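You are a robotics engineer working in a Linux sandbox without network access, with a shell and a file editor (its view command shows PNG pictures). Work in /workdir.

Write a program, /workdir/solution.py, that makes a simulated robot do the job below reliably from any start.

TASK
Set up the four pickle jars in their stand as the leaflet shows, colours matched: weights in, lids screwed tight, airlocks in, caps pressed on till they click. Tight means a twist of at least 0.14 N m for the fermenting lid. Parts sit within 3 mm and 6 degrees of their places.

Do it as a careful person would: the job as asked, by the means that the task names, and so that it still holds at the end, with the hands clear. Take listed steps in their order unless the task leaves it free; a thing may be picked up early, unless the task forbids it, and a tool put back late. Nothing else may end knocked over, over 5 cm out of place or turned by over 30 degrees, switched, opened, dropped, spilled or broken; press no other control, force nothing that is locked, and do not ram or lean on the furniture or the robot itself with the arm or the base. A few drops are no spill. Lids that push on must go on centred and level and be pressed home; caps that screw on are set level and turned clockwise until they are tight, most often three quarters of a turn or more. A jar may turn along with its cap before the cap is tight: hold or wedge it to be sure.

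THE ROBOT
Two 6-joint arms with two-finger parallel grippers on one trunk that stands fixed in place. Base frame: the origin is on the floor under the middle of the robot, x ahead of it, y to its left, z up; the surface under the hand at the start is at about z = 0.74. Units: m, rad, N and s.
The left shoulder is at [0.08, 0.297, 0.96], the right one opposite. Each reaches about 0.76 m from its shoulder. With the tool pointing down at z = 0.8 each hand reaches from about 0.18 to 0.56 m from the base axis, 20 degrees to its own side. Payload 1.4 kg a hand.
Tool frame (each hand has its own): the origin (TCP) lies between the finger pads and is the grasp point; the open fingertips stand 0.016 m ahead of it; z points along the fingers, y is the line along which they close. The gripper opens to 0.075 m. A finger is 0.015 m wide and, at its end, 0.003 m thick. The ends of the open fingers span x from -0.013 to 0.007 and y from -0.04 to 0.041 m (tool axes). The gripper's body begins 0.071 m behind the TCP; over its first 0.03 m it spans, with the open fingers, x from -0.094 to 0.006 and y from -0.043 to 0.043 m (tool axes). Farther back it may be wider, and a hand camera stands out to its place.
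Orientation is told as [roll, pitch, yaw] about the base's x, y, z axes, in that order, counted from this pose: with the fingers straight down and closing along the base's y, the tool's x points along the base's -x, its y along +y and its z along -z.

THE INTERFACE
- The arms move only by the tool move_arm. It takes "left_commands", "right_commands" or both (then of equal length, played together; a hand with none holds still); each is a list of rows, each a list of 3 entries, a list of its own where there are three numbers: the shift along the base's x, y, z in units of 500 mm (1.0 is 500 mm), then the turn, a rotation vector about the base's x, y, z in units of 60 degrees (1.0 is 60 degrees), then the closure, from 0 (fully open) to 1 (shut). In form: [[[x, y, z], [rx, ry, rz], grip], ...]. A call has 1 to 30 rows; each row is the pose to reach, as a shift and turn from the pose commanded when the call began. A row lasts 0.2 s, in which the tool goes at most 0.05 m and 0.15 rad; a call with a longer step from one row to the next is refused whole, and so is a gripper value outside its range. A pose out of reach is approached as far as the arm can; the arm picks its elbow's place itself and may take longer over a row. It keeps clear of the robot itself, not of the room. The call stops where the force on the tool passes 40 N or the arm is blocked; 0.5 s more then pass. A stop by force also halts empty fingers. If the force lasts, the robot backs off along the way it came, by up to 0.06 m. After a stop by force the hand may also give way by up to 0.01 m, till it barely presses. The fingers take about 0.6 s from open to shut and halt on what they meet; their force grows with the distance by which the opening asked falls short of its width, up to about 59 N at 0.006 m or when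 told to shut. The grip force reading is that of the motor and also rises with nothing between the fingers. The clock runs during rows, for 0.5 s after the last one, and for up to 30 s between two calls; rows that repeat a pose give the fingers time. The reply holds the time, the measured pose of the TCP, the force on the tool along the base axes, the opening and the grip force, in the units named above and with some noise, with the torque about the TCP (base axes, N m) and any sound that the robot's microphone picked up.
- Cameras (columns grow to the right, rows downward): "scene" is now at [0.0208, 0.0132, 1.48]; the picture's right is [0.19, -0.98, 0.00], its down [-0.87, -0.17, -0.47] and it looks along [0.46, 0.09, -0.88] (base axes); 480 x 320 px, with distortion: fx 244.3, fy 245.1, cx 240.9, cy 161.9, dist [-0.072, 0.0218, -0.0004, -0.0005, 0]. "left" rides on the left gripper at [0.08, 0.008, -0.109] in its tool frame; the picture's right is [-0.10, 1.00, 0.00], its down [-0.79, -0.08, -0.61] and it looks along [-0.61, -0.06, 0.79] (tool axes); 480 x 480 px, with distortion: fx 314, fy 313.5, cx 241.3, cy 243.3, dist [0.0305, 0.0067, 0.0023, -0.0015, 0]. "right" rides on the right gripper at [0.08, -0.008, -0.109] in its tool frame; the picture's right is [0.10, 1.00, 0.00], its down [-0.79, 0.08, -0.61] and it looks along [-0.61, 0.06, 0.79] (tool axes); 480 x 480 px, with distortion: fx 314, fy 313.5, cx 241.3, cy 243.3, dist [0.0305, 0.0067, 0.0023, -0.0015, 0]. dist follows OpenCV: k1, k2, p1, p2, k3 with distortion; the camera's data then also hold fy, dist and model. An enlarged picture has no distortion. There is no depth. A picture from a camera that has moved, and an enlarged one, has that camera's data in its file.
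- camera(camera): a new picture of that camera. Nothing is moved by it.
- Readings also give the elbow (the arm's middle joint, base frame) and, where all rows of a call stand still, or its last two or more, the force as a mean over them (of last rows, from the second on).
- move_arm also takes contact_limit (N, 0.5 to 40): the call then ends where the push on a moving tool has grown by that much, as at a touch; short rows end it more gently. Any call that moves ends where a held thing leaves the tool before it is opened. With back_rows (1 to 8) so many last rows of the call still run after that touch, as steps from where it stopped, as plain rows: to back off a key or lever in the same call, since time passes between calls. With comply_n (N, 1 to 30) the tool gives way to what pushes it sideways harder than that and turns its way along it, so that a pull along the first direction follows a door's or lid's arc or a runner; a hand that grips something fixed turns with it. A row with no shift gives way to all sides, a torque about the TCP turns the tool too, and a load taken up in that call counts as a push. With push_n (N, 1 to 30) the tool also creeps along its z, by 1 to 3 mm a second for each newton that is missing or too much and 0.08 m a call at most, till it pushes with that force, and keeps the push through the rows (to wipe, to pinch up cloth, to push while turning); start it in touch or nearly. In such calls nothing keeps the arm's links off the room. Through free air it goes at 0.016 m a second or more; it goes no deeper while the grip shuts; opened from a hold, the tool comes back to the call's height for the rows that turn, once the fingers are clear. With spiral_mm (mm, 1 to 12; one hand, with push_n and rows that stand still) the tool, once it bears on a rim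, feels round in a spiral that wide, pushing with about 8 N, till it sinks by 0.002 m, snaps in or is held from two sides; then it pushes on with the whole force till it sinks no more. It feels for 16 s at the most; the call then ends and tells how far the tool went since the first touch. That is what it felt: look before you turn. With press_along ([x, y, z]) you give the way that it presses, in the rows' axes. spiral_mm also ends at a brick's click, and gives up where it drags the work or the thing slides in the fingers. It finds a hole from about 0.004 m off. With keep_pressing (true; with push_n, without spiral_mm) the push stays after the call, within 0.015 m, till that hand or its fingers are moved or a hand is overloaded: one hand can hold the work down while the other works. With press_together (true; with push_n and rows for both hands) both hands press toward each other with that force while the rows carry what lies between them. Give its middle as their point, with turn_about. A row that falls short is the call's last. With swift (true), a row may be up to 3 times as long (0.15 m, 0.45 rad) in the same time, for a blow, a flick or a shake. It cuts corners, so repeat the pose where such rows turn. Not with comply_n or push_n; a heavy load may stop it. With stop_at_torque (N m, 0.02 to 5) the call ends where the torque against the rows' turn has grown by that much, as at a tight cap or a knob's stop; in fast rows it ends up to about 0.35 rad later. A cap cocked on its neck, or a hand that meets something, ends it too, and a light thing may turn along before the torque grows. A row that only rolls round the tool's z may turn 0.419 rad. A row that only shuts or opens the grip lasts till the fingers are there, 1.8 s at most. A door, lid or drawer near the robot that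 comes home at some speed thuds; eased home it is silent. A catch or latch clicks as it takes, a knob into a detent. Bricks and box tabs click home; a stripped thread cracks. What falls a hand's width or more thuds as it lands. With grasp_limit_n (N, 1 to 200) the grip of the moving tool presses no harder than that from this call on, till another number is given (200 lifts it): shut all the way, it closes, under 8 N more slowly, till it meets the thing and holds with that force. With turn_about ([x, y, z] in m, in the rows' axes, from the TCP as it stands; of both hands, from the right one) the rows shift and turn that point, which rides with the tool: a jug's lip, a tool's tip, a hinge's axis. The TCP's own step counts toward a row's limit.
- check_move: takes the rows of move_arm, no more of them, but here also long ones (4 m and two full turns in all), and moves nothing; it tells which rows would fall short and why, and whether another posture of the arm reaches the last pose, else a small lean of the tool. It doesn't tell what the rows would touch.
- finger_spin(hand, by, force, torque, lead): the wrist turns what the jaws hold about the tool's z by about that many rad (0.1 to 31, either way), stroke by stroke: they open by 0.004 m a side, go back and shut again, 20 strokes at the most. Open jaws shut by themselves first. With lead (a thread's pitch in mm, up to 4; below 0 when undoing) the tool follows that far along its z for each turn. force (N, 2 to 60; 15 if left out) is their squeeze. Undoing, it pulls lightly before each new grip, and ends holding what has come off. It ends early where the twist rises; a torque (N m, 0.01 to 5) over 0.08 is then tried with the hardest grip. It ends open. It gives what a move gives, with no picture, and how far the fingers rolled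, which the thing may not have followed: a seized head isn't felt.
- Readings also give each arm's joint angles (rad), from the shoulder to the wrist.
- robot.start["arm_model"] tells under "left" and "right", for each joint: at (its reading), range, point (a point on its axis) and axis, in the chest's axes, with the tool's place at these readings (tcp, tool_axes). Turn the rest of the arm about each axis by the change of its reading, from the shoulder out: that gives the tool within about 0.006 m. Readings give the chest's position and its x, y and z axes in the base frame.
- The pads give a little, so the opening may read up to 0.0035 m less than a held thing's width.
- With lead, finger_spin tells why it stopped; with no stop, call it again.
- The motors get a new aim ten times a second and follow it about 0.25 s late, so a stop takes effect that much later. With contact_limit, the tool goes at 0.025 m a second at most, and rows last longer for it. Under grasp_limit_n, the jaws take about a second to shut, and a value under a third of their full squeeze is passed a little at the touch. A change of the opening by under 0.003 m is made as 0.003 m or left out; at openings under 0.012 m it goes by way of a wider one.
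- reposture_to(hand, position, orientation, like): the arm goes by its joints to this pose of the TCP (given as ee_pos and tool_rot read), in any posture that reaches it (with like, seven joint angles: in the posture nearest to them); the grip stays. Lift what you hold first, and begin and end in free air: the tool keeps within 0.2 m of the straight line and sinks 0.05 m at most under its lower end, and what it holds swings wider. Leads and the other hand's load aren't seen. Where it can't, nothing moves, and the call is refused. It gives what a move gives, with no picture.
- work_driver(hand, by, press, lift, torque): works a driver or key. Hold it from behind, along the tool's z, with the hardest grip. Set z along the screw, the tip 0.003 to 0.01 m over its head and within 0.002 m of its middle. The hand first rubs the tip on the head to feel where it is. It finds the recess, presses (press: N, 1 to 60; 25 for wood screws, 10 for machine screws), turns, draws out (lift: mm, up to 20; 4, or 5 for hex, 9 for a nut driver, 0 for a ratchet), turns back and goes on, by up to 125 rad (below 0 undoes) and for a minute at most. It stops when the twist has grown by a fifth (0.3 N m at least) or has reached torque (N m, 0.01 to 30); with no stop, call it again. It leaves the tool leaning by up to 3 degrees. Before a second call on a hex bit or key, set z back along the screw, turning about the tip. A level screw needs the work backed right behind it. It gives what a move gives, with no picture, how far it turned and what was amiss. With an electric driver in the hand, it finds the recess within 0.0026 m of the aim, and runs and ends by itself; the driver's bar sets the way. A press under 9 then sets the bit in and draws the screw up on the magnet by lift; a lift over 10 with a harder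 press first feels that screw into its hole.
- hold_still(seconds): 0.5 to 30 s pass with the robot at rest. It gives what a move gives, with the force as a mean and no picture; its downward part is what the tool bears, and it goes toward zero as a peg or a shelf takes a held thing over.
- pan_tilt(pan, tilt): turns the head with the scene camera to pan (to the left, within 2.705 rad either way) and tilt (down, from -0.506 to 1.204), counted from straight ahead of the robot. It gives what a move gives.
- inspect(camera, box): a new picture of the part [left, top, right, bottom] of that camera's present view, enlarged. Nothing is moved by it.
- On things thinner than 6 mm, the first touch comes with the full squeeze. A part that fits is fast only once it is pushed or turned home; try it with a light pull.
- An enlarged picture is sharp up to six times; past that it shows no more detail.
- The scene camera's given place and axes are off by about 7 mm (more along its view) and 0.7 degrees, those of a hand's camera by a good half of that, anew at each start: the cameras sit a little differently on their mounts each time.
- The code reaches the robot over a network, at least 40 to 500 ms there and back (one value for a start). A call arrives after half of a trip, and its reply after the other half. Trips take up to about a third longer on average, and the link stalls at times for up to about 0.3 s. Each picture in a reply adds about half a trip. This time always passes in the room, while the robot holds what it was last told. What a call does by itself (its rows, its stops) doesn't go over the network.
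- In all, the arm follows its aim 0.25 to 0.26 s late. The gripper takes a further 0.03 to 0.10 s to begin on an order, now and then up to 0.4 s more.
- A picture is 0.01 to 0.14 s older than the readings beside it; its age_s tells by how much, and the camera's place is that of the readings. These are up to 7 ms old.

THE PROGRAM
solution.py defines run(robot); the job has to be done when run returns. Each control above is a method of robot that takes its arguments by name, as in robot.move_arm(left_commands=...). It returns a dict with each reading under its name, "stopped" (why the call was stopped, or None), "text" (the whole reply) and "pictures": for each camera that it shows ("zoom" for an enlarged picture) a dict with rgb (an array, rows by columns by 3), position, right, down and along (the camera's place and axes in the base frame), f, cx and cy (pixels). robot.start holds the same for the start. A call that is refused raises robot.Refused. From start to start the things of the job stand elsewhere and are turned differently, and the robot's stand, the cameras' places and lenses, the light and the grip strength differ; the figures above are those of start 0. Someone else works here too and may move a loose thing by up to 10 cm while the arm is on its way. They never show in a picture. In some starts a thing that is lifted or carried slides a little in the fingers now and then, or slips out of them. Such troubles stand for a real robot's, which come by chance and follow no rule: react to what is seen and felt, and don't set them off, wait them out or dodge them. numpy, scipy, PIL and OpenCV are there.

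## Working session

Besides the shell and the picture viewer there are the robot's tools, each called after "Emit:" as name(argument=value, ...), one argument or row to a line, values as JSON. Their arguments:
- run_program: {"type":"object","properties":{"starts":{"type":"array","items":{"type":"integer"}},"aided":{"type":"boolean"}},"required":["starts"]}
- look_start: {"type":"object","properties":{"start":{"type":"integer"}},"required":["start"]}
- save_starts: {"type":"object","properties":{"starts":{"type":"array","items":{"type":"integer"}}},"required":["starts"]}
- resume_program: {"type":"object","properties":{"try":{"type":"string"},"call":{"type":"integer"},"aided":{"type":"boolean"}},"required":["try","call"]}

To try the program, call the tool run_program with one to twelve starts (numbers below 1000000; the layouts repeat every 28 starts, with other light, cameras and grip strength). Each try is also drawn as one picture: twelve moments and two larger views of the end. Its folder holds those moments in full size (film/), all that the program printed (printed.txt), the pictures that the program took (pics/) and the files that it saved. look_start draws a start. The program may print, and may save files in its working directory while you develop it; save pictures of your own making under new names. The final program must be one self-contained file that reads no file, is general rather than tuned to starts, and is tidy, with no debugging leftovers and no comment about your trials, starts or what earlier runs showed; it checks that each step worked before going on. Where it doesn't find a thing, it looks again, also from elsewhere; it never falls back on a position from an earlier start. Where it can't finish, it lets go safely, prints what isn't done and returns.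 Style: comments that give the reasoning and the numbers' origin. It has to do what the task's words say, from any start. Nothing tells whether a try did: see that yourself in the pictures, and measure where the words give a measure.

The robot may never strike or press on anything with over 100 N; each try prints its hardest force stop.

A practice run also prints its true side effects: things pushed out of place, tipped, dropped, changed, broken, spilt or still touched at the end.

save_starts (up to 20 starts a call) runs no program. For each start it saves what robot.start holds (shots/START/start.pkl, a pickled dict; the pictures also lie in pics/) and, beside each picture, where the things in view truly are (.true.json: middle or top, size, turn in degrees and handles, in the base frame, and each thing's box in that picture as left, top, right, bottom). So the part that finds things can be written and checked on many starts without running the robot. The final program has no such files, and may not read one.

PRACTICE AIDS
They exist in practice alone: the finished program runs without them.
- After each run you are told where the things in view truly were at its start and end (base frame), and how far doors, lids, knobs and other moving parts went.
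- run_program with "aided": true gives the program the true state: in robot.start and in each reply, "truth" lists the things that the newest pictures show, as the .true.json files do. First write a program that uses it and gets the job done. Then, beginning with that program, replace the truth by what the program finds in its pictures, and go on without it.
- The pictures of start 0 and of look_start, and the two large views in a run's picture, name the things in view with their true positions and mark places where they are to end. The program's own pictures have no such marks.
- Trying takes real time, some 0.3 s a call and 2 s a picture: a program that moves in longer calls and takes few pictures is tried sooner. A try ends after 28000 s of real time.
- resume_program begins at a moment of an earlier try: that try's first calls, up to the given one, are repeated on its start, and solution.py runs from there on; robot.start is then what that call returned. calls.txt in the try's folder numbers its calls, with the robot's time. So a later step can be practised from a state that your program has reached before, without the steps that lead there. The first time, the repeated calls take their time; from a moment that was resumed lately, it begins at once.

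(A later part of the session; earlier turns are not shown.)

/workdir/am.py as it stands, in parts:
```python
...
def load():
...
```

Emit:
run_program(
  starts=[336,337,338,339,340,341,342,343,344,345,346,347],
  aided=false,
)

```text
start 336: the program ran to its end; ended at 1983 s after 1390 calls; force stops 0; side effects: none; picture: runs/046_start336/film.png
truly, at the start (base frame, m): pickle stand middle [0.457, 0.097, 0.753], turned -93.0 degrees; fermenting cabbage jar middle [0.578, 0.101, 0.787], turned 97.0 degrees; pickling weight middle [0.427, 0.581, 0.751], turned -12.0 degrees; fermenting radish jar middle [0.466, 0.429, 0.787], turned 147.0 degrees; pickling weight middle [0.3, 0.497, 0.751], turned -15.0 degrees; airlock middle [0.293, 0.286, 0.777], turned 55.0 degrees; fermenting carrot jar middle [0.37, -0.168, 0.787], turned -26.0 degrees; pickling weight middle [0.471, 0.353, 0.751], turned 93.0 degrees; airlock middle [0.608, 0.209, 0.777], turned -47.0 degrees; fermenting beetroot jar middle [0.622, 0.617, 0.787], turned 7.0 degrees; pickling weight middle [0.304, 0.39, 0.751], turned 87.0 degrees; airlock middle [0.484, 0.505, 0.777], turned 123.0 degrees; fermenting lid middle [0.324, 0.081, 0.753], turned -102.0 degrees; airlock cap middle [0.254, -0.192, 0.746], turned -57.0 degrees; fermenting lid middle [0.589, -0.058, 0.753], turned 152.0 degrees; airlock cap middle [0.474, -0.163, 0.746], turned 134.0 degrees
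truly, at the end (base frame, m): pickle stand middle [0.457, 0.098, 0.753], turned -93.0 degrees; fermenting cabbage jar middle [0.47, 0.233, 0.798], turned 60.0 degrees; pickling weight middle [0.455, -0.037, 0.832], turned -124.0 degrees; airlock middle [0.459, 0.053, 0.884], turned -78.0 degrees; fermenting radish jar middle [0.465, 0.142, 0.798], turned 58.0 degrees; pickling weight middle [0.463, 0.144, 0.832], turned -106.0 degrees; airlock middle [0.47, 0.233, 0.884], turned 46.0 degrees; fermenting carrot jar middle [0.46, 0.053, 0.798], turned -53.0 degrees; pickling weight middle [0.461, 0.053, 0.832], turned -17.0 degrees; airlock middle [0.455, -0.038, 0.884], turned -50.0 degrees; fermenting beetroot jar middle [0.455, -0.038, 0.798], turned -50.0 degrees; pickling weight middle [0.471, 0.233, 0.832], turned 1.0 degrees; airlock middle [0.465, 0.143, 0.884], turned 79.0 degrees; fermenting lid middle [0.47, 0.233, 0.846], turned 142.0 degrees; airlock cap middle [0.47, 0.233, 0.919], turned 13.0 degrees; fermenting lid middle [0.465, 0.142, 0.846], turned 51.0 degrees
stopped in row 7 (right hand): the held thing left the tool; the commanded pose is now the measured one; looking again
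the fingers do not reach round the purple jar; looking again
the fingers do not reach round the purple jar; looking again
All four jars are set up.

start 337: the program ran to its end; ended at 1886 s after 1072 calls; force stops 0; side effects: none; picture: runs/046_start337/film.png
truly, at the start (base frame, m): pickle stand middle [0.527, -0.023, 0.753], turned -90.0 degrees; fermenting cabbage jar middle [0.39, -0.499, 0.787], turned 27.0 degrees; pickling weight middle [0.331, 0.046, 0.751], turned -9.0 degrees; airlock middle [0.703, 0.434, 0.777], turned 89.0 degrees; fermenting radish jar middle [0.431, 0.289, 0.787], turned -85.0 degrees; pickling weight middle [0.511, 0.494, 0.751], turned 21.0 degrees; airlock middle [0.653, 0.055, 0.777], turned 59.0 degrees; fermenting carrot jar middle [0.489, -0.298, 0.787], turned -74.0 degrees; pickling weight middle [0.494, 0.412, 0.751], turned 170.0 degrees; airlock middle [0.512, 0.302, 0.777], turned 39.0 degrees; fermenting beetroot jar middle [0.677, 0.137, 0.787], turned 79.0 degrees; pickling weight middle [0.322, 0.265, 0.751], turned -93.0 degrees; airlock middle [0.56, 0.236, 0.777], turned -117.0 degrees; fermenting lid middle [0.674, -0.078, 0.753], turned 22.0 degrees; airlock cap middle [0.4, 0.014, 0.746], turned -39.0 degrees; fermenting lid middle [0.372, -0.243, 0.753], turned -87.0 degrees
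truly, at the end (base frame, m): pickle stand middle [0.526, -0.023, 0.753], turned -90.0 degrees; fermenting cabbage jar middle [0.532, 0.113, 0.798], turned 74.0 degrees; pickling weight middle [0.531, -0.158, 0.832], turned -86.0 degrees; airlock middle [0.532, -0.067, 0.884], turned 45.0 degrees; fermenting radish jar middle [0.532, 0.023, 0.798], turned 170.0 degrees; pickling weight middle [0.531, -0.066, 0.832], turned -120.0 degrees; airlock middle [0.532, -0.157, 0.884], turned 70.0 degrees; fermenting carrot jar middle [0.532, -0.067, 0.798], turned -126.0 degrees; pickling weight middle [0.531, 0.023, 0.832], turned 65.0 degrees; airlock middle [0.532, 0.113, 0.884], turned 17.0 degrees; fermenting beetroot jar middle [0.532, -0.157, 0.798], turned -13.0 degrees; pickling weight middle [0.531, 0.113, 0.832], turned -142.0 degrees; airlock middle [0.533, 0.023, 0.884], turned -141.0 degrees; fermenting lid middle [0.532, 0.113, 0.846], turned -60.0 degrees; airlock cap middle [0.532, 0.113, 0.919], turned -38.0 degrees; fermenting lid middle [0.532, 0.023, 0.846], turned 157.0 degrees
the green lid is not where it should be; looking again
All four jars are set up.

start 338: the program ran to its end; ended at 2278 s after 1074 calls; force stops 0; side effects: none; picture: runs/046_start338/film.png
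truly, at the start (base frame, m): pickle stand middle [0.532, -0.05, 0.753], turned -92.0 degrees; fermenting cabbage jar middle [0.564, -0.408, 0.787], turned 103.0 degrees; pickling weight middle [0.285, 0.071, 0.751], turned -174.0 degrees; airlock middle [0.507, 0.23, 0.777], turned -55.0 degrees; fermenting radish jar middle [0.658, 0.415, 0.787], turned -156.0 degrees; pickling weight middle [0.267, 0.175, 0.751], turned 0.0 degrees; airlock middle [0.398, 0.266, 0.777], turned -9.0 degrees; fermenting carrot jar middle [0.307, -0.507, 0.787], turned -52.0 degrees; pickling weight middle [0.391, 0.332, 0.751], turned -133.0 degrees; airlock middle [0.636, 0.004, 0.777], turned -14.0 degrees; fermenting beetroot jar middle [0.499, 0.415, 0.787], turned -1.0 degrees; pickling weight middle [0.409, 0.046, 0.751], turned -158.0 degrees; fermenting lid middle [0.36, -0.12, 0.753], turned 69.0 degrees; airlock cap middle [0.676, -0.244, 0.746], turned -68.0 degrees; fermenting lid middle [0.244, -0.308, 0.753], turned 77.0 degrees; airlock cap middle [0.429, -0.438, 0.746], turned -169.0 degrees
truly, at the end (base frame, m): pickle stand middle [0.532, -0.051, 0.753], turned -92.0 degrees; fermenting cabbage jar middle [0.543, 0.085, 0.798], turned 69.0 degrees; pickling weight middle [0.535, -0.096, 0.832], turned 96.0 degrees; airlock middle [0.539, -0.005, 0.884], turned -78.0 degrees; fermenting radish jar middle [0.539, -0.005, 0.798], turned 97.0 degrees; pickling weight middle [0.53, -0.184, 0.832], turned -126.0 degrees; airlock middle [0.543, 0.085, 0.884], turned -29.0 degrees; fermenting carrot jar middle [0.536, -0.095, 0.798], turned -18.0 degrees; pickling weight middle [0.537, -0.005, 0.832], turned 166.0 degrees; airlock middle [0.531, -0.185, 0.884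], turned -61.0 degrees; fermenting beetroot jar middle [0.531, -0.186, 0.798], turned -147.0 degrees; pickling weight middle [0.542, 0.086, 0.832], turned 136.0 degrees; airlock middle [0.536, -0.095, 0.884], turned -84.0 degrees; fermenting lid middle [0.543, 0.085, 0.846], turned -89.0 degrees; airlock cap middle [0.543, 0.085, 0.919], turned -45.0 degrees; fermenting lid middle [0.539, -0.005, 0.846], turned 92.0 degrees
the green jar is not where it should be; looking again
All four jars are set up.

start 339: the program ran to its end; ended at 2022 s after 1049 calls; force stops 0; side effects: none; picture: runs/046_start339/film.png
truly, at the start (base frame, m): pickle stand middle [0.413, -0.077, 0.753], turned -91.0 degrees; fermenting cabbage jar middle [0.429, -0.345, 0.787], turned -116.0 degrees; pickling weight middle [0.44, 0.47, 0.751], turned 50.0 degrees; airlock middle [0.577, 0.199, 0.777], turned -142.0 degrees; fermenting radish jar middle [0.647, 0.332, 0.787], turned 131.0 degrees; pickling weight middle [0.582, 0.05, 0.751], turned -54.0 degrees; airlock middle [0.561, -0.055, 0.777], turned -158.0 degrees; fermenting carrot jar middle [0.554, -0.141, 0.787], turned -105.0 degrees; pickling weight middle [0.291, 0.405, 0.751], turned -101.0 degrees; airlock middle [0.274, 0.253, 0.777], turned 179.0 degrees; fermenting beetroot jar middle [0.434, 0.184, 0.787], turned -173.0 degrees; pickling weight middle [0.42, 0.301, 0.751], turned 101.0 degrees; airlock middle [0.31, 0.129, 0.777], turned 25.0 degrees; fermenting lid middle [0.302, -0.009, 0.753], turned -144.0 degrees; airlock cap middle [0.343, -0.43, 0.746], turned 64.0 degrees; fermenting lid middle [0.307, -0.244, 0.753], turned -90.0 degrees
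truly, at the end (base frame, m): pickle stand middle [0.413, -0.077, 0.753], turned -91.0 degrees; fermenting cabbage jar middle [0.419, 0.058, 0.798], turned -101.0 degrees; airlock middle [0.419, -0.033, 0.884], turned -172.0 degrees; fermenting radish jar middle [0.419, -0.033, 0.798], turned 18.0 degrees; pickling weight middle [0.416, -0.123, 0.832], turned -119.0 degrees; airlock middle [0.416, -0.213, 0.884], turned -179.0 degrees; fermenting carrot jar middle [0.417, -0.122, 0.798], turned -143.0 degrees; airlock middle [0.417, -0.123, 0.884], turned 130.0 degrees; fermenting beetroot jar middle [0.416, -0.213, 0.798], turned 131.0 degrees; pickling weight middle [0.419, -0.033, 0.832], turned -18.0 degrees; airlock middle [0.419, 0.059, 0.884], turned 24.0 degrees; fermenting lid middle [0.419, 0.058, 0.846], turned 83.0 degrees; airlock cap middle [0.416, -0.213, 0.919], turned 99.0 degrees; fermenting lid middle [0.419, -0.033, 0.846], turned 145.0 degrees; airlock cap middle [0.419, -0.033, 0.919], turned -113.0 degrees; fermenting lid middle [0.417, -0.122, 0.846], turned 47.0 degrees
the weight is not where it should be; looking again
a pose was out of the right arm's reach; looking again
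All four jars are set up.

start 340: the program ran to its end; ended at 2997 s after 1675 calls; force stops 0; side effects: none; picture: runs/046_start340/film.png
truly, at the start (base frame, m): pickle stand middle [0.488, 0.044, 0.753], turned -100.0 degrees; fermenting cabbage jar middle [0.55, -0.207, 0.787], turned 72.0 degrees; pickling weight middle [0.339, 0.252, 0.751], turned 116.0 degrees; airlock middle [0.535, 0.298, 0.777], turned 137.0 degrees; fermenting radish jar middle [0.536, 0.391, 0.787], turned 32.0 degrees; pickling weight middle [0.401, 0.467, 0.751], turned -176.0 degrees; fermenting carrot jar middle [0.568, -0.36, 0.787], turned 18.0 degrees; pickling weight middle [0.526, 0.585, 0.751], turned 122.0 degrees; airlock middle [0.631, 0.216, 0.777], turned 120.0 degrees; fermenting beetroot jar middle [0.721, 0.29, 0.787], turned 44.0 degrees; pickling weight middle [0.41, 0.362, 0.751], turned -51.0 degrees; airlock middle [0.364, 0.544, 0.777], turned 149.0 degrees; fermenting lid middle [0.642, -0.046, 0.753], turned 158.0 degrees; airlock cap middle [0.646, -0.237, 0.746], turned 28.0 degrees; fermenting lid middle [0.343, -0.149, 0.753], turned 161.0 degrees; airlock cap middle [0.386, -0.231, 0.746], turned -39.0 degrees
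truly, at the end (base frame, m): pickle stand middle [0.488, 0.044, 0.753], turned -100.0 degrees; fermenting cabbage jar middle [0.516, 0.176, 0.798], turned 56.0 degrees; pickling weight middle [0.515, 0.176, 0.832], turned 44.0 degrees; airlock middle [0.501, 0.088, 0.884], turned 111.0 degrees; fermenting radish jar middle [0.501, 0.088, 0.798], turned -125.0 degrees; pickling weight middle [0.483, 0.0, 0.832], turned 55.0 degrees; airlock middle [0.349, -0.128, 0.755], turned -115.0 degrees; fermenting carrot jar middle [0.485, -0.001, 0.798], turned 19.0 degrees; airlock middle [0.485, -0.001, 0.884], turned 98.0 degrees; fermenting beetroot jar middle [0.47, -0.091, 0.798], turned -74.0 degrees; pickling weight middle [0.502, 0.09, 0.832], turned 150.0 degrees; airlock middle [0.517, 0.176, 0.884], turned 96.0 degrees; fermenting lid middle [0.516, 0.176, 0.846], turned 3.0 degrees; airlock cap middle [0.646, -0.237, 0.746], turned 28.0 degrees; fermenting lid middle [0.501, 0.088, 0.846], turned -31.0 degrees; airlock cap middle [0.485, -0.001, 0.919], turned -17.0 degrees
the grip on the airlock is 0 mm wide; looking again
the airlock is not where it should be; looking again
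the airlock is not where it should be; looking again
the grip on the airlock is 0 mm wide; looking again
the airlock is not where it should be; looking again
the airlock is not where it should be; looking again
the airlock is not where it should be; looking again
the airlock is not where it should be; looking again
the airlock is not where it should be; looking again
the grip on the airlock is 0 mm wide; looking again
the airlock is not where it should be; looking again
the airlock is not where it should be; looking again
the airlock is not where it should be; looking again
the cap sits too far askew in the fingers; looking again
the airlock is not where it should be; looking again
the grip on the airlock is 0 mm wide; looking again
the airlock is not where it should be; looking again
the grip on the airlock is 0 mm wide; looking again
the airlock is not where it should be; looking again
the airlock is not where it should be; looking again
the airlock is not where it should be; looking again
the airlock is not where it should be; looking again
the airlock is not where it should be; looking again
the airlock is not where it should be; looking again
the airlock is not where it should be; looking again
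the airlock is not where it should be; looking again
the grip on the airlock is 0 mm wide; looking again
Not done: purple airlock, purple cap

start 341: the program ran to its end; ended at 1750 s after 974 calls; force stops 0; side effects: none; picture: runs/046_start341/film.png
truly, at the start (base frame, m): pickle stand middle [0.469, 0.09, 0.753], turned -90.0 degrees; fermenting cabbage jar middle [0.576, -0.004, 0.787], turned -72.0 degrees; pickling weight middle [0.292, 0.207, 0.751], turned 3.0 degrees; airlock middle [0.468, 0.313, 0.777], turned 21.0 degrees; fermenting radish jar middle [0.427, 0.471, 0.787], turned 85.0 degrees; pickling weight middle [0.639, 0.365, 0.751], turned -72.0 degrees; airlock middle [0.411, 0.364, 0.777], turned -178.0 degrees; pickling weight middle [0.383, 0.298, 0.751], turned -91.0 degrees; airlock middle [0.388, 0.189, 0.777], turned -169.0 degrees; fermenting beetroot jar middle [0.285, 0.312, 0.787], turned 78.0 degrees; pickling weight middle [0.335, 0.57, 0.751], turned 98.0 degrees; airlock middle [0.403, 0.543, 0.777], turned 78.0 degrees; fermenting lid middle [0.24, -0.004, 0.753], turned 18.0 degrees; airlock cap middle [0.602, 0.157, 0.746], turned -101.0 degrees; fermenting lid middle [0.41, -0.155, 0.753], turned -117.0 degrees; airlock cap middle [0.588, -0.095, 0.746], turned 70.0 degrees
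truly, at the end (base frame, m): pickle stand middle [0.469, 0.09, 0.753], turned -90.0 degrees; fermenting cabbage jar middle [0.474, 0.225, 0.798], turned -170.0 degrees; pickling weight middle [0.474, 0.136, 0.832], turned -45.0 degrees; airlock middle [0.475, -0.045, 0.884], turned -11.0 degrees; fermenting radish jar middle [0.475, 0.135, 0.798], turned -19.0 degrees; pickling weight middle [0.474, -0.044, 0.832], turned -165.0 degrees; airlock middle [0.475, 0.135, 0.884], turned 155.0 degrees; fermenting carrot jar middle [0.474, 0.045, 0.798], turned 99.0 degrees; pickling weight middle [0.474, 0.046, 0.832], turned 163.0 degrees; airlock middle [0.474, 0.045, 0.884], turned 161.0 degrees; fermenting beetroot jar middle [0.475, -0.045, 0.798], turned -61.0 degrees; pickling weight middle [0.475, 0.225, 0.832], turned -43.0 degrees; airlock middle [0.475, 0.225, 0.884], turned 33.0 degrees; fermenting lid middle [0.474, 0.225, 0.846], turned -107.0 degrees; airlock cap middle [0.475, 0.225, 0.919], turned -47.0 degrees; fermenting lid middle [0.475, 0.135, 0.846], turned 98.0 degrees
All four jars are set up.

start 342: the program ran to its end; ended at 1620 s after 965 calls; force stops 0; side effects: none; picture: runs/046_start342/film.png
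truly, at the start (base frame, m): pickle stand middle [0.482, -0.135, 0.753], turned -96.0 degrees; pickling weight middle [0.277, 0.115, 0.751], turned -63.0 degrees; airlock middle [0.664, 0.158, 0.777], turned -153.0 degrees; fermenting radish jar middle [0.483, 0.221, 0.787], turned 91.0 degrees; pickling weight middle [0.462, 0.107, 0.751], turned 125.0 degrees; airlock middle [0.424, 0.283, 0.777], turned -98.0 degrees; fermenting carrot jar middle [0.57, -0.536, 0.787], turned -158.0 degrees; pickling weight middle [0.31, 0.312, 0.751], turned 57.0 degrees; airlock middle [0.489, 0.361, 0.777], turned -15.0 degrees; fermenting beetroot jar middle [0.607, 0.038, 0.787], turned -45.0 degrees; pickling weight middle [0.355, 0.159, 0.751], turned 143.0 degrees; airlock middle [0.584, -0.222, 0.777], turned -177.0 degrees; fermenting lid middle [0.345, 0.017, 0.753], turned -93.0 degrees; airlock cap middle [0.37, -0.552, 0.746], turned -83.0 degrees; fermenting lid middle [0.32, -0.26, 0.753], turned 56.0 degrees; airlock cap middle [0.357, -0.495, 0.746], turned -1.0 degrees
truly, at the end (base frame, m): pickle stand middle [0.482, -0.135, 0.753], turned -96.0 degrees; fermenting cabbage jar middle [0.502, -0.001, 0.798], turned 76.0 degrees; airlock middle [0.482, -0.18, 0.884], turned 176.0 degrees; fermenting radish jar middle [0.493, -0.091, 0.798], turned -72.0 degrees; pickling weight middle [0.504, -0.001, 0.832], turned -16.0 degrees; airlock middle [0.502, 0.0, 0.884], turned -129.0 degrees; fermenting carrot jar middle [0.481, -0.18, 0.798], turned -159.0 degrees; pickling weight middle [0.492, -0.09, 0.832], turned -153.0 degrees; airlock middle [0.493, -0.091, 0.884], turned -63.0 degrees; fermenting beetroot jar middle [0.472, -0.271, 0.798], turned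 -177.0 degrees; pickling weight middle [0.481, -0.181, 0.832], turned 60.0 degrees; airlock middle [0.472, -0.271, 0.884], turned 179.0 degrees; fermenting lid middle [0.502, -0.001, 0.846], turned 55.0 degrees; airlock cap middle [0.482, -0.18, 0.919], turned -21.0 degrees; fermenting lid middle [0.493, -0.091, 0.846], turned -144.0 degrees; airlock cap middle [0.493, -0.091, 0.919], turned 56.0 degrees
All four jars are set up.

start 343: the program ran to its end; ended at 2700 s after 1341 calls; force stops 0; side effects: none; picture: runs/046_start343/film.png
truly, at the start (base frame, m): pickle stand middle [0.422, 0.032, 0.753], turned -93.0 degrees; fermenting cabbage jar middle [0.551, -0.389, 0.787], turned 136.0 degrees; pickling weight middle [0.194, 0.19, 0.751], turned 172.0 degrees; airlock middle [0.313, 0.476, 0.777], turned -9.0 degrees; fermenting radish jar middle [0.634, 0.382, 0.787], turned 73.0 degrees; pickling weight middle [0.24, 0.422, 0.751], turned -1.0 degrees; airlock middle [0.443, 0.582, 0.777], turned -101.0 degrees; fermenting carrot jar middle [0.266, -0.355, 0.787], turned 129.0 degrees; pickling weight middle [0.436, 0.403, 0.751], turned -163.0 degrees; airlock middle [0.345, 0.385, 0.777], turned -46.0 degrees; fermenting beetroot jar middle [0.541, 0.083, 0.787], turned 84.0 degrees; pickling weight middle [0.228, 0.354, 0.751], turned -6.0 degrees; airlock middle [0.589, 0.152, 0.777], turned -121.0 degrees; fermenting lid middle [0.275, 0.178, 0.753], turned -9.0 degrees; airlock cap middle [0.522, -0.086, 0.746], turned 8.0 degrees; fermenting lid middle [0.285, -0.157, 0.753], turned 105.0 degrees
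truly, at the end (base frame, m): pickle stand middle [0.422, 0.032, 0.753], turned -93.0 degrees; fermenting cabbage jar middle [0.434, 0.166, 0.798], turned 119.0 degrees; pickling weight middle [0.194, 0.19, 0.751], turned 172.0 degrees; airlock middle [0.428, 0.077, 0.884], turned -84.0 degrees; fermenting radish jar middle [0.429, 0.077, 0.798], turned -30.0 degrees; airlock middle [0.425, -0.014, 0.884], turned 177.0 degrees; fermenting carrot jar middle [0.425, -0.014, 0.798], turned 71.0 degrees; pickling weight middle [0.433, 0.167, 0.832], turned 81.0 degrees; airlock middle [0.434, 0.165, 0.884], turned -85.0 degrees; fermenting beetroot jar middle [0.42, -0.103, 0.798], turned 50.0 degrees; airlock middle [0.589, 0.152, 0.777], turned -121.0 degrees; fermenting lid middle [0.434, 0.166, 0.846], turned -168.0 degrees; airlock cap middle [0.522, -0.086, 0.746], turned 8.0 degrees; fermenting lid middle [0.429, 0.077, 0.846], turned 11.0 degrees; airlock cap middle [0.425, -0.014, 0.919], turned 118.0 degrees; fermenting lid middle [0.425, -0.014, 0.846], turned 92.0 degrees
the weight is not where it should be; looking again
no weight is found that can be brought to its place; looking again
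no weight is found that can be brought to its place; looking again
no weight is found that can be brought to its place; looking again
the weight is not where it should be; looking again
no weight is found that can be brought to its place; looking again
the airlock is not where it was; looking again
the weight is not where it should be; looking again
the weight is not where it should be; looking again
the weight is not where it should be; looking again
no weight is found that can be brought to its place; looking again
no weight is found that can be brought to its place; looking again
the weight is not where it should be; looking again
no weight is found that can be brought to its place; looking again
Not done: purple weight, purple lid, purple airlock, purple cap

start 344: the program ran to its end; ended at 1967 s after 1159 calls; force stops 0; side effects: none; picture: runs/046_start344/film.png
truly, at the start (base frame, m): pickle stand middle [0.519, 0.04, 0.753], turned -90.0 degrees; fermenting cabbage jar middle [0.362, 0.023, 0.787], turned -178.0 degrees; pickling weight middle [0.331, 0.498, 0.751], turned -177.0 degrees; fermenting radish jar middle [0.424, 0.355, 0.787], turned 6.0 degrees; pickling weight middle [0.761, 0.345, 0.751], turned 134.0 degrees; airlock middle [0.643, 0.21, 0.777], turned -100.0 degrees; fermenting carrot jar middle [0.628, 0.003, 0.787], turned -122.0 degrees; pickling weight middle [0.433, 0.469, 0.751], turned 173.0 degrees; airlock middle [0.392, 0.265, 0.777], turned 87.0 degrees; fermenting beetroot jar middle [0.341, 0.369, 0.787], turned -9.0 degrees; pickling weight middle [0.306, 0.287, 0.751], turned -57.0 degrees; airlock middle [0.556, 0.363, 0.777], turned -89.0 degrees; fermenting lid middle [0.653, 0.113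, 0.753], turned 29.0 degrees; airlock cap middle [0.407, -0.34, 0.746], turned 63.0 degrees; fermenting lid middle [0.321, -0.112, 0.753], turned -116.0 degrees; airlock cap middle [0.566, -0.332, 0.746], turned 178.0 degrees
truly, at the end (base frame, m): pickle stand middle [0.518, 0.041, 0.753], turned -91.0 degrees; fermenting cabbage jar middle [0.524, 0.176, 0.798], turned 177.0 degrees; pickling weight middle [0.524, 0.176, 0.832], turned 99.0 degrees; airlock middle [0.522, -0.004, 0.884], turned 41.0 degrees; fermenting radish jar middle [0.524, 0.087, 0.798], turned -114.0 degrees; pickling weight middle [0.52, -0.094, 0.832], turned 22.0 degrees; airlock middle [0.52, -0.094, 0.884], turned -128.0 degrees; fermenting carrot jar middle [0.522, -0.004, 0.798], turned -111.0 degrees; pickling weight middle [0.523, 0.088, 0.832], turned 68.0 degrees; airlock middle [0.524, 0.176, 0.884], turned 79.0 degrees; fermenting beetroot jar middle [0.521, -0.094, 0.798], turned -109.0 degrees; pickling weight middle [0.521, -0.002, 0.832], turned -82.0 degrees; airlock middle [0.524, 0.087, 0.884], turned -121.0 degrees; fermenting lid middle [0.524, 0.176, 0.846], turned -75.0 degrees; airlock cap middle [0.52, -0.094, 0.919], turned 96.0 degrees; fermenting lid middle [0.524, 0.087, 0.846], turned 128.0 degrees
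stopped in row 3 (left hand): the held thing left the tool; the commanded pose is now the measured one; looking again
the grip on the weight is 0 mm wide; looking again
the grip on the weight is 0 mm wide; looking again
the grip on the weight is 0 mm wide; looking again
All four jars are set up.

start 345: the program ran to its end; ended at 1671 s after 986 calls; force stops 0; side effects: none; picture: runs/046_start345/film.png
truly, at the start (base frame, m): pickle stand middle [0.542, -0.094, 0.753], turned 89.0 degrees; pickling weight middle [0.419, 0.422, 0.751], turned -83.0 degrees; airlock middle [0.719, 0.19, 0.777], turned 156.0 degrees; fermenting radish jar middle [0.256, -0.031, 0.787], turned -107.0 degrees; pickling weight middle [0.338, 0.255, 0.751], turned -90.0 degrees; airlock middle [0.426, 0.226, 0.777], turned 114.0 degrees; fermenting carrot jar middle [0.665, -0.541, 0.787], turned 174.0 degrees; pickling weight middle [0.258, 0.125, 0.751], turned -111.0 degrees; airlock middle [0.661, 0.343, 0.777], turned 37.0 degrees; fermenting beetroot jar middle [0.259, 0.236, 0.787], turned 175.0 degrees; pickling weight middle [0.353, 0.344, 0.751], turned -100.0 degrees; airlock middle [0.314, 0.043, 0.777], turned -7.0 degrees; fermenting lid middle [0.415, -0.032, 0.753], turned -145.0 degrees; airlock cap middle [0.35, -0.139, 0.746], turned -137.0 degrees; fermenting lid middle [0.384, -0.527, 0.753], turned -57.0 degrees; airlock cap middle [0.354, -0.421, 0.746], turned -30.0 degrees
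truly, at the end (base frame, m): pickle stand middle [0.542, -0.094, 0.753], turned 89.0 degrees; fermenting cabbage jar middle [0.532, -0.229, 0.798], turned 134.0 degrees; pickling weight middle [0.533, -0.138, 0.832], turned 179.0 degrees; airlock middle [0.535, -0.139, 0.884], turned 123.0 degrees; fermenting radish jar middle [0.535, -0.139, 0.798], turned -137.0 degrees; pickling weight middle [0.54, 0.043, 0.832], turned -176.0 degrees; airlock middle [0.54, 0.042, 0.884], turned 96.0 degrees; fermenting carrot jar middle [0.537, -0.048, 0.798], turned -137.0 degrees; pickling weight middle [0.531, -0.229, 0.832], turned 161.0 degrees; airlock middle [0.537, -0.048, 0.884], turned -3.0 degrees; fermenting beetroot jar middle [0.54, 0.042, 0.798], turned 143.0 degrees; pickling weight middle [0.535, -0.048, 0.832], turned -170.0 degrees; airlock middle [0.532, -0.229, 0.884], turned -51.0 degrees; fermenting lid middle [0.532, -0.229, 0.846], turned 79.0 degrees; airlock cap middle [0.537, -0.048, 0.919], turned -139.0 degrees; fermenting lid middle [0.535, -0.139, 0.846], turned -117.0 degrees
All four jars are set up.

start 346: the program ran to its end; ended at 1573 s after 954 calls; force stops 0; side effects: none; picture: runs/046_start346/film.png
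truly, at the start (base frame, m): pickle stand middle [0.462, 0.042, 0.753], turned -92.0 degrees; fermenting cabbage jar middle [0.353, -0.192, 0.787], turned 113.0 degrees; pickling weight middle [0.588, 0.155, 0.751], turned 44.0 degrees; airlock middle [0.383, 0.445, 0.777], turned 150.0 degrees; fermenting radish jar middle [0.3, 0.425, 0.787], turned 11.0 degrees; pickling weight middle [0.359, 0.174, 0.751], turned -180.0 degrees; airlock middle [0.514, 0.345, 0.777], turned 109.0 degrees; fermenting carrot jar middle [0.479, -0.336, 0.787], turned -97.0 degrees; pickling weight middle [0.477, 0.524, 0.751], turned 119.0 degrees; airlock middle [0.705, 0.408, 0.777], turned -6.0 degrees; fermenting beetroot jar middle [0.57, 0.058, 0.787], turned 85.0 degrees; pickling weight middle [0.29, 0.212, 0.751], turned -141.0 degrees; airlock middle [0.638, 0.375, 0.777], turned -42.0 degrees; fermenting lid middle [0.256, -0.318, 0.753], turned 118.0 degrees; airlock cap middle [0.398, -0.272, 0.746], turned 170.0 degrees; fermenting lid middle [0.336, -0.43, 0.753], turned -59.0 degrees
truly, at the end (base frame, m): pickle stand middle [0.462, 0.042, 0.753], turned -92.0 degrees; fermenting cabbage jar middle [0.471, 0.178, 0.798], turned 60.0 degrees; pickling weight middle [0.461, -0.091, 0.832], turned -24.0 degrees; airlock middle [0.471, 0.177, 0.884], turned 109.0 degrees; fermenting radish jar middle [0.469, 0.088, 0.798], turned -95.0 degrees; pickling weight middle [0.467, -0.001, 0.832], turned 24.0 degrees; airlock middle [0.469, 0.088, 0.884], turned 76.0 degrees; fermenting carrot jar middle [0.466, -0.002, 0.798], turned -172.0 degrees; pickling weight middle [0.467, 0.088, 0.832], turned 16.0 degrees; airlock middle [0.463, -0.093, 0.884], turned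 -67.0 degrees; fermenting beetroot jar middle [0.463, -0.093, 0.798], turned -3.0 degrees; pickling weight middle [0.471, 0.179, 0.832], turned 171.0 degrees; airlock middle [0.466, -0.002, 0.884], turned -86.0 degrees; fermenting lid middle [0.471, 0.178, 0.846], turned 12.0 degrees; airlock cap middle [0.463, -0.093, 0.919], turned -165.0 degrees; fermenting lid middle [0.469, 0.088, 0.846], turned -116.0 degrees
All four jars are set up.

start 347: the program ran to its end; ended at 4502 s after 2186 calls; force stops 1, the hardest at 136 N; side effects: none; picture: runs/046_start347/film.png
truly, at the start (base frame, m): pickle stand middle [0.516, -0.031, 0.753], turned -88.0 degrees; fermenting cabbage jar middle [0.635, -0.068, 0.787], turned 38.0 degrees; pickling weight middle [0.356, -0.031, 0.751], turned -141.0 degrees; airlock middle [0.706, 0.454, 0.777], turned -86.0 degrees; fermenting radish jar middle [0.342, 0.45, 0.787], turned 56.0 degrees; pickling weight middle [0.512, 0.398, 0.751], turned 105.0 degrees; airlock middle [0.583, 0.483, 0.777], turned 5.0 degrees; fermenting carrot jar middle [0.336, -0.24, 0.787], turned -118.0 degrees; pickling weight middle [0.334, 0.301, 0.751], turned 57.0 degrees; airlock middle [0.426, 0.396, 0.777], turned -120.0 degrees; fermenting beetroot jar middle [0.63, 0.152, 0.787], turned -142.0 degrees; pickling weight middle [0.76, 0.354, 0.751], turned 57.0 degrees; airlock middle [0.403, 0.039, 0.777], turned -16.0 degrees; fermenting lid middle [0.366, 0.118, 0.753], turned -146.0 degrees; airlock cap middle [0.485, -0.341, 0.746], turned 145.0 degrees; fermenting lid middle [0.582, -0.425, 0.753], turned -126.0 degrees
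truly, at the end (base frame, m): pickle stand middle [0.516, -0.031, 0.753], turned -88.0 degrees; fermenting cabbage jar middle [0.517, 0.105, 0.798], turned 31.0 degrees; pickling weight middle [0.502, -0.079, 0.836], turned -164.0 degrees; airlock middle [0.706, 0.454, 0.777], turned -86.0 degrees; fermenting radish jar middle [0.52, 0.015, 0.798], turned -55.0 degrees; pickling weight middle [0.521, 0.016, 0.832], turned 20.0 degrees; airlock middle [0.583, 0.483, 0.777], turned 5.0 degrees; fermenting carrot jar middle [0.513, -0.077, 0.804], turned -112.0 degrees; pickling weight middle [0.515, 0.106, 0.832], turned 2.0 degrees; airlock middle [0.516, 0.105, 0.884], turned -158.0 degrees; fermenting beetroot jar middle [0.669, 0.069, 0.768], turned 68.0 degrees; pickling weight middle [0.76, 0.354, 0.751], turned 57.0 degrees; airlock middle [0.521, 0.015, 0.884], turned -10.0 degrees; fermenting lid middle [0.517, 0.105, 0.846], turned 94.0 degrees; airlock cap middle [0.521, 0.015, 0.919], turned -178.0 degrees; fermenting lid middle [0.52, 0.015, 0.846], turned 172.0 degrees
stopped in row 6 (left hand): the held thing left the tool; the commanded pose is now the measured one; looking again
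no jar is found that can be brought to its place; looking again
no jar is found that can be brought to its place; looking again
no jar is found that can be brought to its place; looking again
no jar is found that can be brought to its place; looking again
a pose was out of the right arm's reach; looking again
stopped in row 1 (right hand): the force on the tool passed its limit at 136 N (the readings are from after the stop); the commanded pose is now the measured one; looking again
the yellow lid is not where it should be; looking again
the yellow lid is not where it should be; looking again
the yellow lid is not where it should be; looking again
the yellow lid is not where it should be; looking again
the yellow lid is not where it should be; looking again
stopped in row 4 (left hand): the held thing left the tool; the commanded pose is now the measured one; looking again
the yellow lid is not where it should be; looking again
the yellow lid is not where it should be; looking again
the yellow lid is not where it should be; looking again
the yellow lid is not where it should be; looking again
the yellow lid is not where it should be; looking again
no jar is found that can be brought to its place; looking again
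no jar is found that can be brought to its place; looking again
no jar is found that can be brought to its place; looking again
no jar is found that can be brought to its place; looking again
no jar is found that can be brought to its place; looking again
the yellow lid is not where it should be; looking again
the yellow lid is not where it should be; looking again
the yellow lid is not where it should be; looking again
the yellow lid is not where it should be; looking again
the yellow lid is not where it should be; looking again
the yellow lid is not where it should be; looking again
the yellow lid is not where it should be; looking again
the yellow lid is not where it should be; looking again
the yellow lid is not where it should be; looking again
the yellow lid is not where it should be; looking again
the yellow lid is not where it should be; looking again
the yellow lid is not where it should be; looking again
the yellow lid is not where it should be; looking again
Not done: purple jar, purple weight, yellow lid, purple lid, yellow airlock, purple airlock, yellow cap, purple cap
```

```bash
cd /workdir; awk '{print}' runs/046_start347/calls.txt | grep -v -E 'move_arm$|inspect$' | tr '\n' ';' | cut -c1-1500
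```

```text
3 10.4 s pan_tilt;4 10.7 s camera;139 264.3 s hold_still;141 266.6 s reposture_to;669 1251.2 s hold_still;671 1255.6 s hold_still;721 1359.7 s hold_still;723 1364.1 s hold_still;725 1368.8 s hold_still;727 1373.4 s hold_still;730 1379.6 s hold_still;733 1384.1 s hold_still;737 1391.1 s reposture_to;780 1485.8 s hold_still;823 1581.0 s hold_still;866 1676.5 s hold_still;912 1776.1 s hold_still;955 1870.7 s hold_still;1000 1968.5 s hold_still;1005 1975.5 s reposture_to;1045 2068.1 s hold_still;1088 2163.2 s hold_still;1131 2258.6 s hold_still;1174 2358.0 s hold_still;1217 2453.1 s hold_still;1352 2682.5 s hold_still;1631 3239.8 s hold_still;1673 3334.7 s hold_still;1715 3428.3 s hold_still;1758 3527.8 s hold_still;1801 3626.5 s hold_still;1844 3726.3 s hold_still;1886 3822.4 s hold_still;1928 3917.8 s hold_still;1974 4023.1 s hold_still;2020 4125.2 s hold_still;2063 4223.2 s hold_still;2106 4325.9 s hold_still;2149 4424.5 s hold_still;
```

View /workdir/runs/046_start347/film.png

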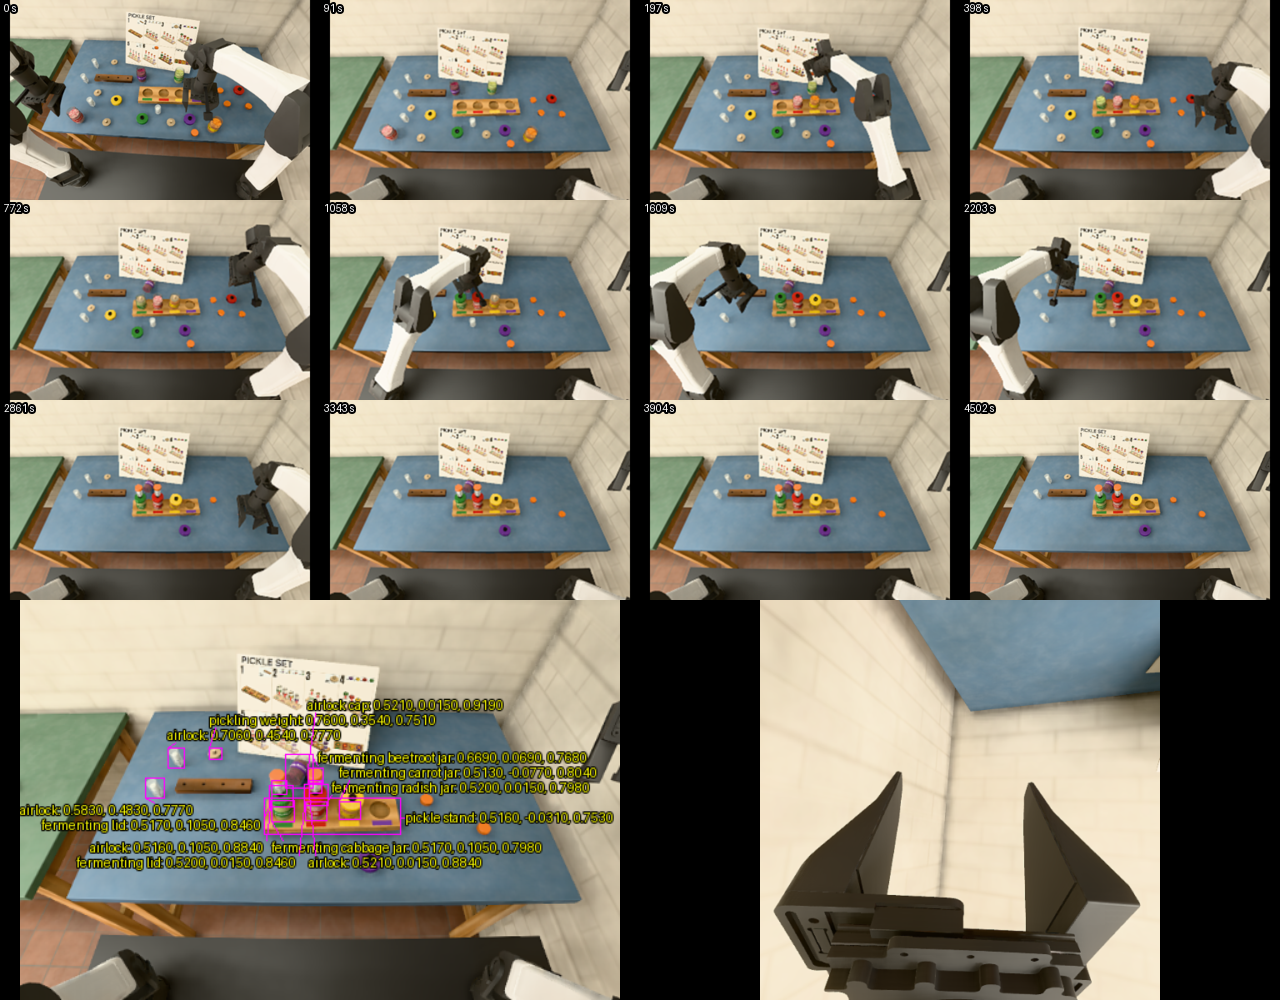

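```bash
cd /workdir && cat > pc.py <<'E'
"""pc.py RUNDIR a b : calls a..b with times, picture files and camera places"""
import sys,glob,re,json
d='runs/'+sys.argv[1]; a,b=map(int,sys.argv[2:4])
calls=[l.split() for l in open(d+'/calls.txt')]
pic=[int(c[0]) for c in calls if c[-1] in('inspect','camera')]
fs=sorted(glob.glob(d+'/pics/*.png'),key=lambda f:int(re.findall(r'(\d+)_\w+.png',f)[0]))
last=0
for c in calls:
    k=int(c[0]); t=float(c[1])
    if a<=k<=b:
        if k in pic:
            f=fs[pic.index(k)+len(fs)-len(pic)]; j=json.load(open(f[:-3]+'json'))
            print(f'\n{k} t={t} {f.split("/")[-1]} {j["position"]} {j["along"]}',end=' | ')
        else: print(f'{k}:{c[-1][:4]}{t-last:.1f}',end=' ')
    last=t
print()
E
python3 pc.py 046_start347 690 742; sed -n 1,116p src/d_model.py | grep -n -E 'def |class ' ; grep -n -A32 'def posture_for' src/e_world.py
```

```text
690:move2.7 691:move2.0 692:move4.5 693:move3.0 694:move2.7 695:move1.7 696:move1.5 697:move6.4 
698 t=1316.9 755_zoom.png [0.5439, -0.182, 0.9191] [-0.1119, 0.8357, -0.5377] | 699:move1.4 700:move1.1 701:move1.2 702:move1.2 703:move1.1 704:move1.2 705:move1.1 706:move2.8 707:move2.0 708:move3.1 709:move2.9 710:move2.8 711:move1.8 712:move1.6 713:move6.4 
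714 t=1348.8 771_zoom.png [0.5463, -0.1814, 0.9189] [-0.1187, 0.8349, -0.5374] | 715:move1.4 716:move1.4 717:move1.2 718:move1.1 719:move1.4 720:move1.2 721:hold3.2 722:move1.2 723:hold3.2 724:move1.4 725:hold3.3 726:move1.4 727:hold3.2 728:move2.8 729:move1.1 730:hold2.3 731:move1.1 732:move1.1 733:hold2.3 734:move1.3 735:move1.4 736:move3.3 737:repo1.0 738:move6.9 739:move1.9 
740 t=1400.2 798_zoom.png [0.0314, 0.0001, 1.4897] [0.5816, 0.0005, -0.8135] | 
741 t=1400.5 799_zoom.png [0.0314, 0.0001, 1.4897] [0.5816, 0.0005, -0.8135] | 
742 t=1400.9 800_zoom.png [0.0314, 0.0001, 1.4897] [0.5816, 0.0005, -0.8135] | 
24:def about(axis, angle):
34:def yaw_axis(hand):
38:class Posture:
41:    def __init__(self, hand, q):
54:    def slopes(self, point):
58:    def gravity(self, load):
66:def joints_for(hand, tool, least_elbow=0.0):
86:def leaning(heading, tilt):
91:def lattice(xs, ys, zs):
95:def finger_points(width, side, margin=0.0):
228:    def posture_for(self, tool, slack):
229-        """The arm's posture with the tool at this pose, or None if a joint is over slack beyond its bounds."""
230-        q = joints_for(self.hand, self.base.inv() @ tool)
231-        read = q - self.errors[6:12]
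232-        if q[2] > JOINT_LOW[2] - slack and (read > JOINT_LOW - slack).all() and (read < JOINT_HIGH + slack).all():
233-            return Posture(self.hand, q)
234-        return None
235-
236-    def frame(self):
237-        joint = both(self.base.R) @ self.posture.slopes(self.posture.tool.p)
238-        block = np.c_[carried(np.eye(6), self.tool.p - yaw_axis(self.hand)), joint,
239-                      joint * self.posture.gravity(self.load), joint, np.zeros((6, 6))]
240-        return self.tool, self.belief.slopes(self.slot, block)
241-
242-    def mount_slopes(self, block):
243-        return self.belief.slopes(slice(self.slot.stop - 6, self.slot.stop), block)
244-
245-    def view(self):
246-        tool, slopes = self.frame()
247-        eye = tool @ self.mount
248-        return eye, carried(slopes, eye.p - tool.p) + self.mount_slopes(both(tool.R))
249-
250-    def hulls(self, with_links):
251-        """Convex parts that may hide things from a camera."""
252-        parts = [self.tool(finger_points(self.width, side, 0.002)) for side in (1, -1)] + [self.tool(BODY)]
253-        if with_links:
254-            ball = LINK_RADIUS * unit(lattice(*[(-1, 0, 1)] * 3))
255-            joints = np.vstack([self.base(self.posture.points[1:5]), self.tool([-0.044, 0, -0.1])])
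256-            parts += [self.tool(CAMERA[self.hand]), self.tool(BRACKET)]
257-            parts += [np.vstack([a + ball, b + ball]) for a, b in zip(joints, joints[1:])]
258-        return parts
259-
260-    def fingertips(self):
```

```bash
cd /workdir && P=runs/046_start347/pics; python3 pc.py 046_start347 655 690; python3 mont.py /tmp/m.png 3 0.9 $P/755_zoom.png $P/771_zoom.png $P/799_zoom.png; sed -n 8,85p src/d_model.py; sed -n 205,228p src/e_world.py; grep -n -A14 -E 'def (attainable|is_stretched)' src/*.py | cut -d- -f3-
```

```text
655:move3.3 
656 t=1234.2 711_zoom.png [0.5424, -0.1819, 0.9634] [-0.1144, 0.8331, -0.5411] | 
657 t=1234.6 712_zoom.png [0.0314, 0.0001, 1.4897] [0.5816, 0.0005, -0.8135] | 658:move1.6 659:move2.1 
660 t=1238.5 716_zoom.png [0.5421, -0.1794, 0.9322] [-0.112, 0.8374, -0.5348] | 661:move1.4 662:move1.1 663:move1.2 664:move1.1 665:move1.2 666:move1.2 667:move1.1 668:move1.2 669:hold3.2 670:move1.1 671:hold3.3 672:move2.8 673:move2.0 674:move5.4 675:move3.0 676:move2.7 677:move1.9 678:move1.6 679:move6.3 
680 t=1281.6 736_zoom.png [0.5425, -0.1821, 0.9205] [-0.107, 0.8339, -0.5414] | 681:move1.4 682:move1.1 683:move1.2 684:move1.2 685:move1.1 686:move1.2 687:move1.1 688:move1.2 689:move1.1 690:move2.7 
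SIDE = {"left": -1, "right": 1}
SHOULDER_AHEAD, UPPER_ARM, FOREARM, WRIST_DROP = 0.02, 0.264, np.array([0.245, 0, 0.06]), 0.074
WRIST_IN_TOOL = np.array([-0.044, 0, -0.1663])
# The ends of travel, and the bounds that plans keep to: these leave room for corrections and wind-up.
END_LOW, END_HIGH = np.array([-2.55, -1.52, 0.44, -1.52, 0.05, -2.04]), np.array([2.55, 2.04, 3.04, 1.525, 3.09, 2.04])
JOINT_LOW, JOINT_HIGH = END_LOW + [0.14, 0.14, 0.08, 0.14, 0.14, 0.14], END_HIGH - [0.14, 0.1, 0.14, 0.04, 0.14, 0.1]
# The elbow is straight at 0.24 rad. Near that it turns far for a short step, and below 0.44 the arm may swing.
STRAIGHTEST, STRETCHED = 0.48, 0.6
MASSES = np.array([1.25, 0.6, 0.75, 0.6])  # kg, estimated, at elbow, wrist pitch, wrist yaw and hand
FULL_WIDTH = 0.075
FINGERTIP = np.array([0.0055, 0.00135, 0.016])  # as the hand's camera sees it; y counts from the finger's inner face
# A finger's sloping edge (z, x), from a picture of the hand's side; its other edge is straight.
FINGER_EDGE = ((0.016, -0.005), (0.008, -0.013), (0.0, -0.021), (-0.01, -0.031), (-0.02, -0.041),
               (-0.033, -0.059), (-0.046, -0.092))


def about(axis, angle):
    """A turn about the x, y or z axis (0, 1, 2)."""
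    R = np.eye(3)
    i, j = (axis + 1) % 3, (axis + 2) % 3
    R[i, i] = R[j, j] = np.cos(angle)
    R[j, i] = np.sin(angle)
    R[i, j] = -R[j, i]
    return R


def yaw_axis(hand):
    return np.array([0.06, -0.3 * SIDE[hand], 0.96])


class Posture:
    """Where the joints and the tool are at these joint angles."""

    def __init__(self, hand, q):
        self.q, s = q, SIDE[hand]
        yawed = about(2, s * q[0])
        upper = yawed @ about(1, q[1])
        fore = upper @ about(1, q[2] - np.pi / 2)
        pitched = fore @ about(1, q[3] - np.pi / 2)
        swung = pitched @ about(0, -s * (q[4] - np.pi / 2))
        self.points = np.cumsum([yaw_axis(hand), yawed[:, 0] * SHOULDER_AHEAD, upper[:, 2] * UPPER_ARM,
                                 fore @ FOREARM, -pitched[:, 2] * WRIST_DROP, np.zeros(3)], axis=0)
        self.axes = np.array([s * UP] + [yawed[:, 1]] * 3 + [-s * pitched[:, 0], -s * swung[:, 2]])
        R = swung @ about(2, -s * q[5]) @ TOOL_DOWN
        self.tool = Pose(self.points[5] - R @ WRIST_IN_TOOL, R)

    def slopes(self, point):
        """The twist at a point of the tool for a radian of each joint (in columns)."""
        return np.vstack([np.cross(self.axes, point - self.points).T, self.axes.T])

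    def gravity(self, load):
        """Gravity's torque about each joint, with a load (N) at the TCP."""
        places = np.vstack([self.points[2:5], (self.points[5] + self.tool.p) / 2, self.tool.p])
        beyond = np.arange(6)[:, None] <= np.array([1, 2, 3, 5, 5])
        levers = ((places - self.points[:, None]) * (beyond * np.r_[9.81 * MASSES, load])[..., None]).sum(1)
        return self.axes[:, 1] * levers[:, 0] - self.axes[:, 0] * levers[:, 1]


def joints_for(hand, tool, least_elbow=0.0):
    """The joint angles, elbow up, that give this pose. One that is too far away is drawn inward."""
    s = SIDE[hand]
    wrist = tool(WRIST_IN_TOOL) - yaw_axis(hand)
    yaw = np.arctan2(wrist[1], wrist[0])
    R = about(2, -yaw) @ tool.R
    sway, pitch = np.arcsin(np.clip(R[1, 2], -1, 1)), np.arctan2(-R[0, 2], -R[2, 2])
    out = np.hypot(*wrist[:2]) - SHOULDER_AHEAD + WRIST_DROP * np.sin(pitch)
    up = wrist[2] + WRIST_DROP * np.cos(pitch)
    fore, straight = norm(FOREARM), np.arctan2(FOREARM[2], FOREARM[0])
    squares, product = UPPER_ARM ** 2 + fore ** 2, 2 * UPPER_ARM * fore
    out = min(out, np.sqrt(max(squares + product * np.cos(max(least_elbow - straight, 0)) - up ** 2, 0)))
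    bend = np.arccos(np.clip((out ** 2 + up ** 2 - squares) / product, -1, 1))
    shoulder = np.arctan2(out, up) - np.arctan2(fore * np.sin(bend), UPPER_ARM + fore * np.cos(bend))
    elbow = bend + straight
    rest = about(0, -sway) @ about(1, -pitch) @ R @ TOOL_DOWN
    return np.array([s * yaw, shoulder, elbow, pitch + np.pi - shoulder - elbow, np.pi / 2 - s * sway,
                     -s * np.arctan2(rest[1, 0], rest[0, 0])])


        self.base = Pose().turned_about(yaw_axis(self.hand), self.errors[3:6]).moved(self.errors[:3])
        self.posture = Posture(self.hand, self.q + self.deflection(self.q))
        self.tool = self.base @ self.posture.tool

    @property
    def pose(self):
        return self.tool

    def deflection(self, q):
        return self.errors[6:12] + self.errors[12:18] * Posture(self.hand, q).gravity(self.load) + self.errors[18:]

    def joints(self, tool):
        """The readings at which the tool truly has this pose, or comes nearest to it."""
        q = joints_for(self.hand, self.base.inv() @ tool, STRAIGHTEST)
        return q - self.deflection(q)

    def attainable(self, tool, elbow=STRAIGHTEST):
        """This pose, drawn inward if the elbow would be straighter than that."""
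        return self.base @ Posture(self.hand, joints_for(self.hand, self.base.inv() @ tool, elbow)).tool

    def is_stretched(self, tool):
        return joints_for(self.hand, self.base.inv() @ tool)[2] < STRETCHED

    def posture_for(self, tool, slack):
src/e_world.py:221:    def attainable(self, tool, elbow=STRAIGHTEST):
        """This pose, drawn inward if the elbow would be straighter than that."""
        return self.base @ Posture(self.hand, joints_for(self.hand, self.base.inv() @ tool, elbow)).tool

src/e_world.py:225:    def is_stretched(self, tool):
        return joints_for(self.hand, self.base.inv() @ tool)[2] < STRETCHED

    def posture_for(self, tool, slack):
        """The arm's posture with the tool at this pose, or None if a joint is over slack beyond its bounds."""
        q = joints_for(self.hand, self.base.inv() @ tool)
        read = q - self.errors[6:12]
        if q[2] > JOINT_LOW[2] - slack and (read > JOINT_LOW - slack).all() and (read < JOINT_HIGH + slack).all():
            return Posture(self.hand, q)
        return None

    def frame(self):
        joint = both(self.base.R) @ self.posture.slopes(self.posture.tool.p)
        block = np.c_[carried(np.eye(6), self.tool.p - yaw_axis(self.hand)), joint,
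                      joint * self.posture.gravity(self.load), joint, np.zeros((6, 6))]
```

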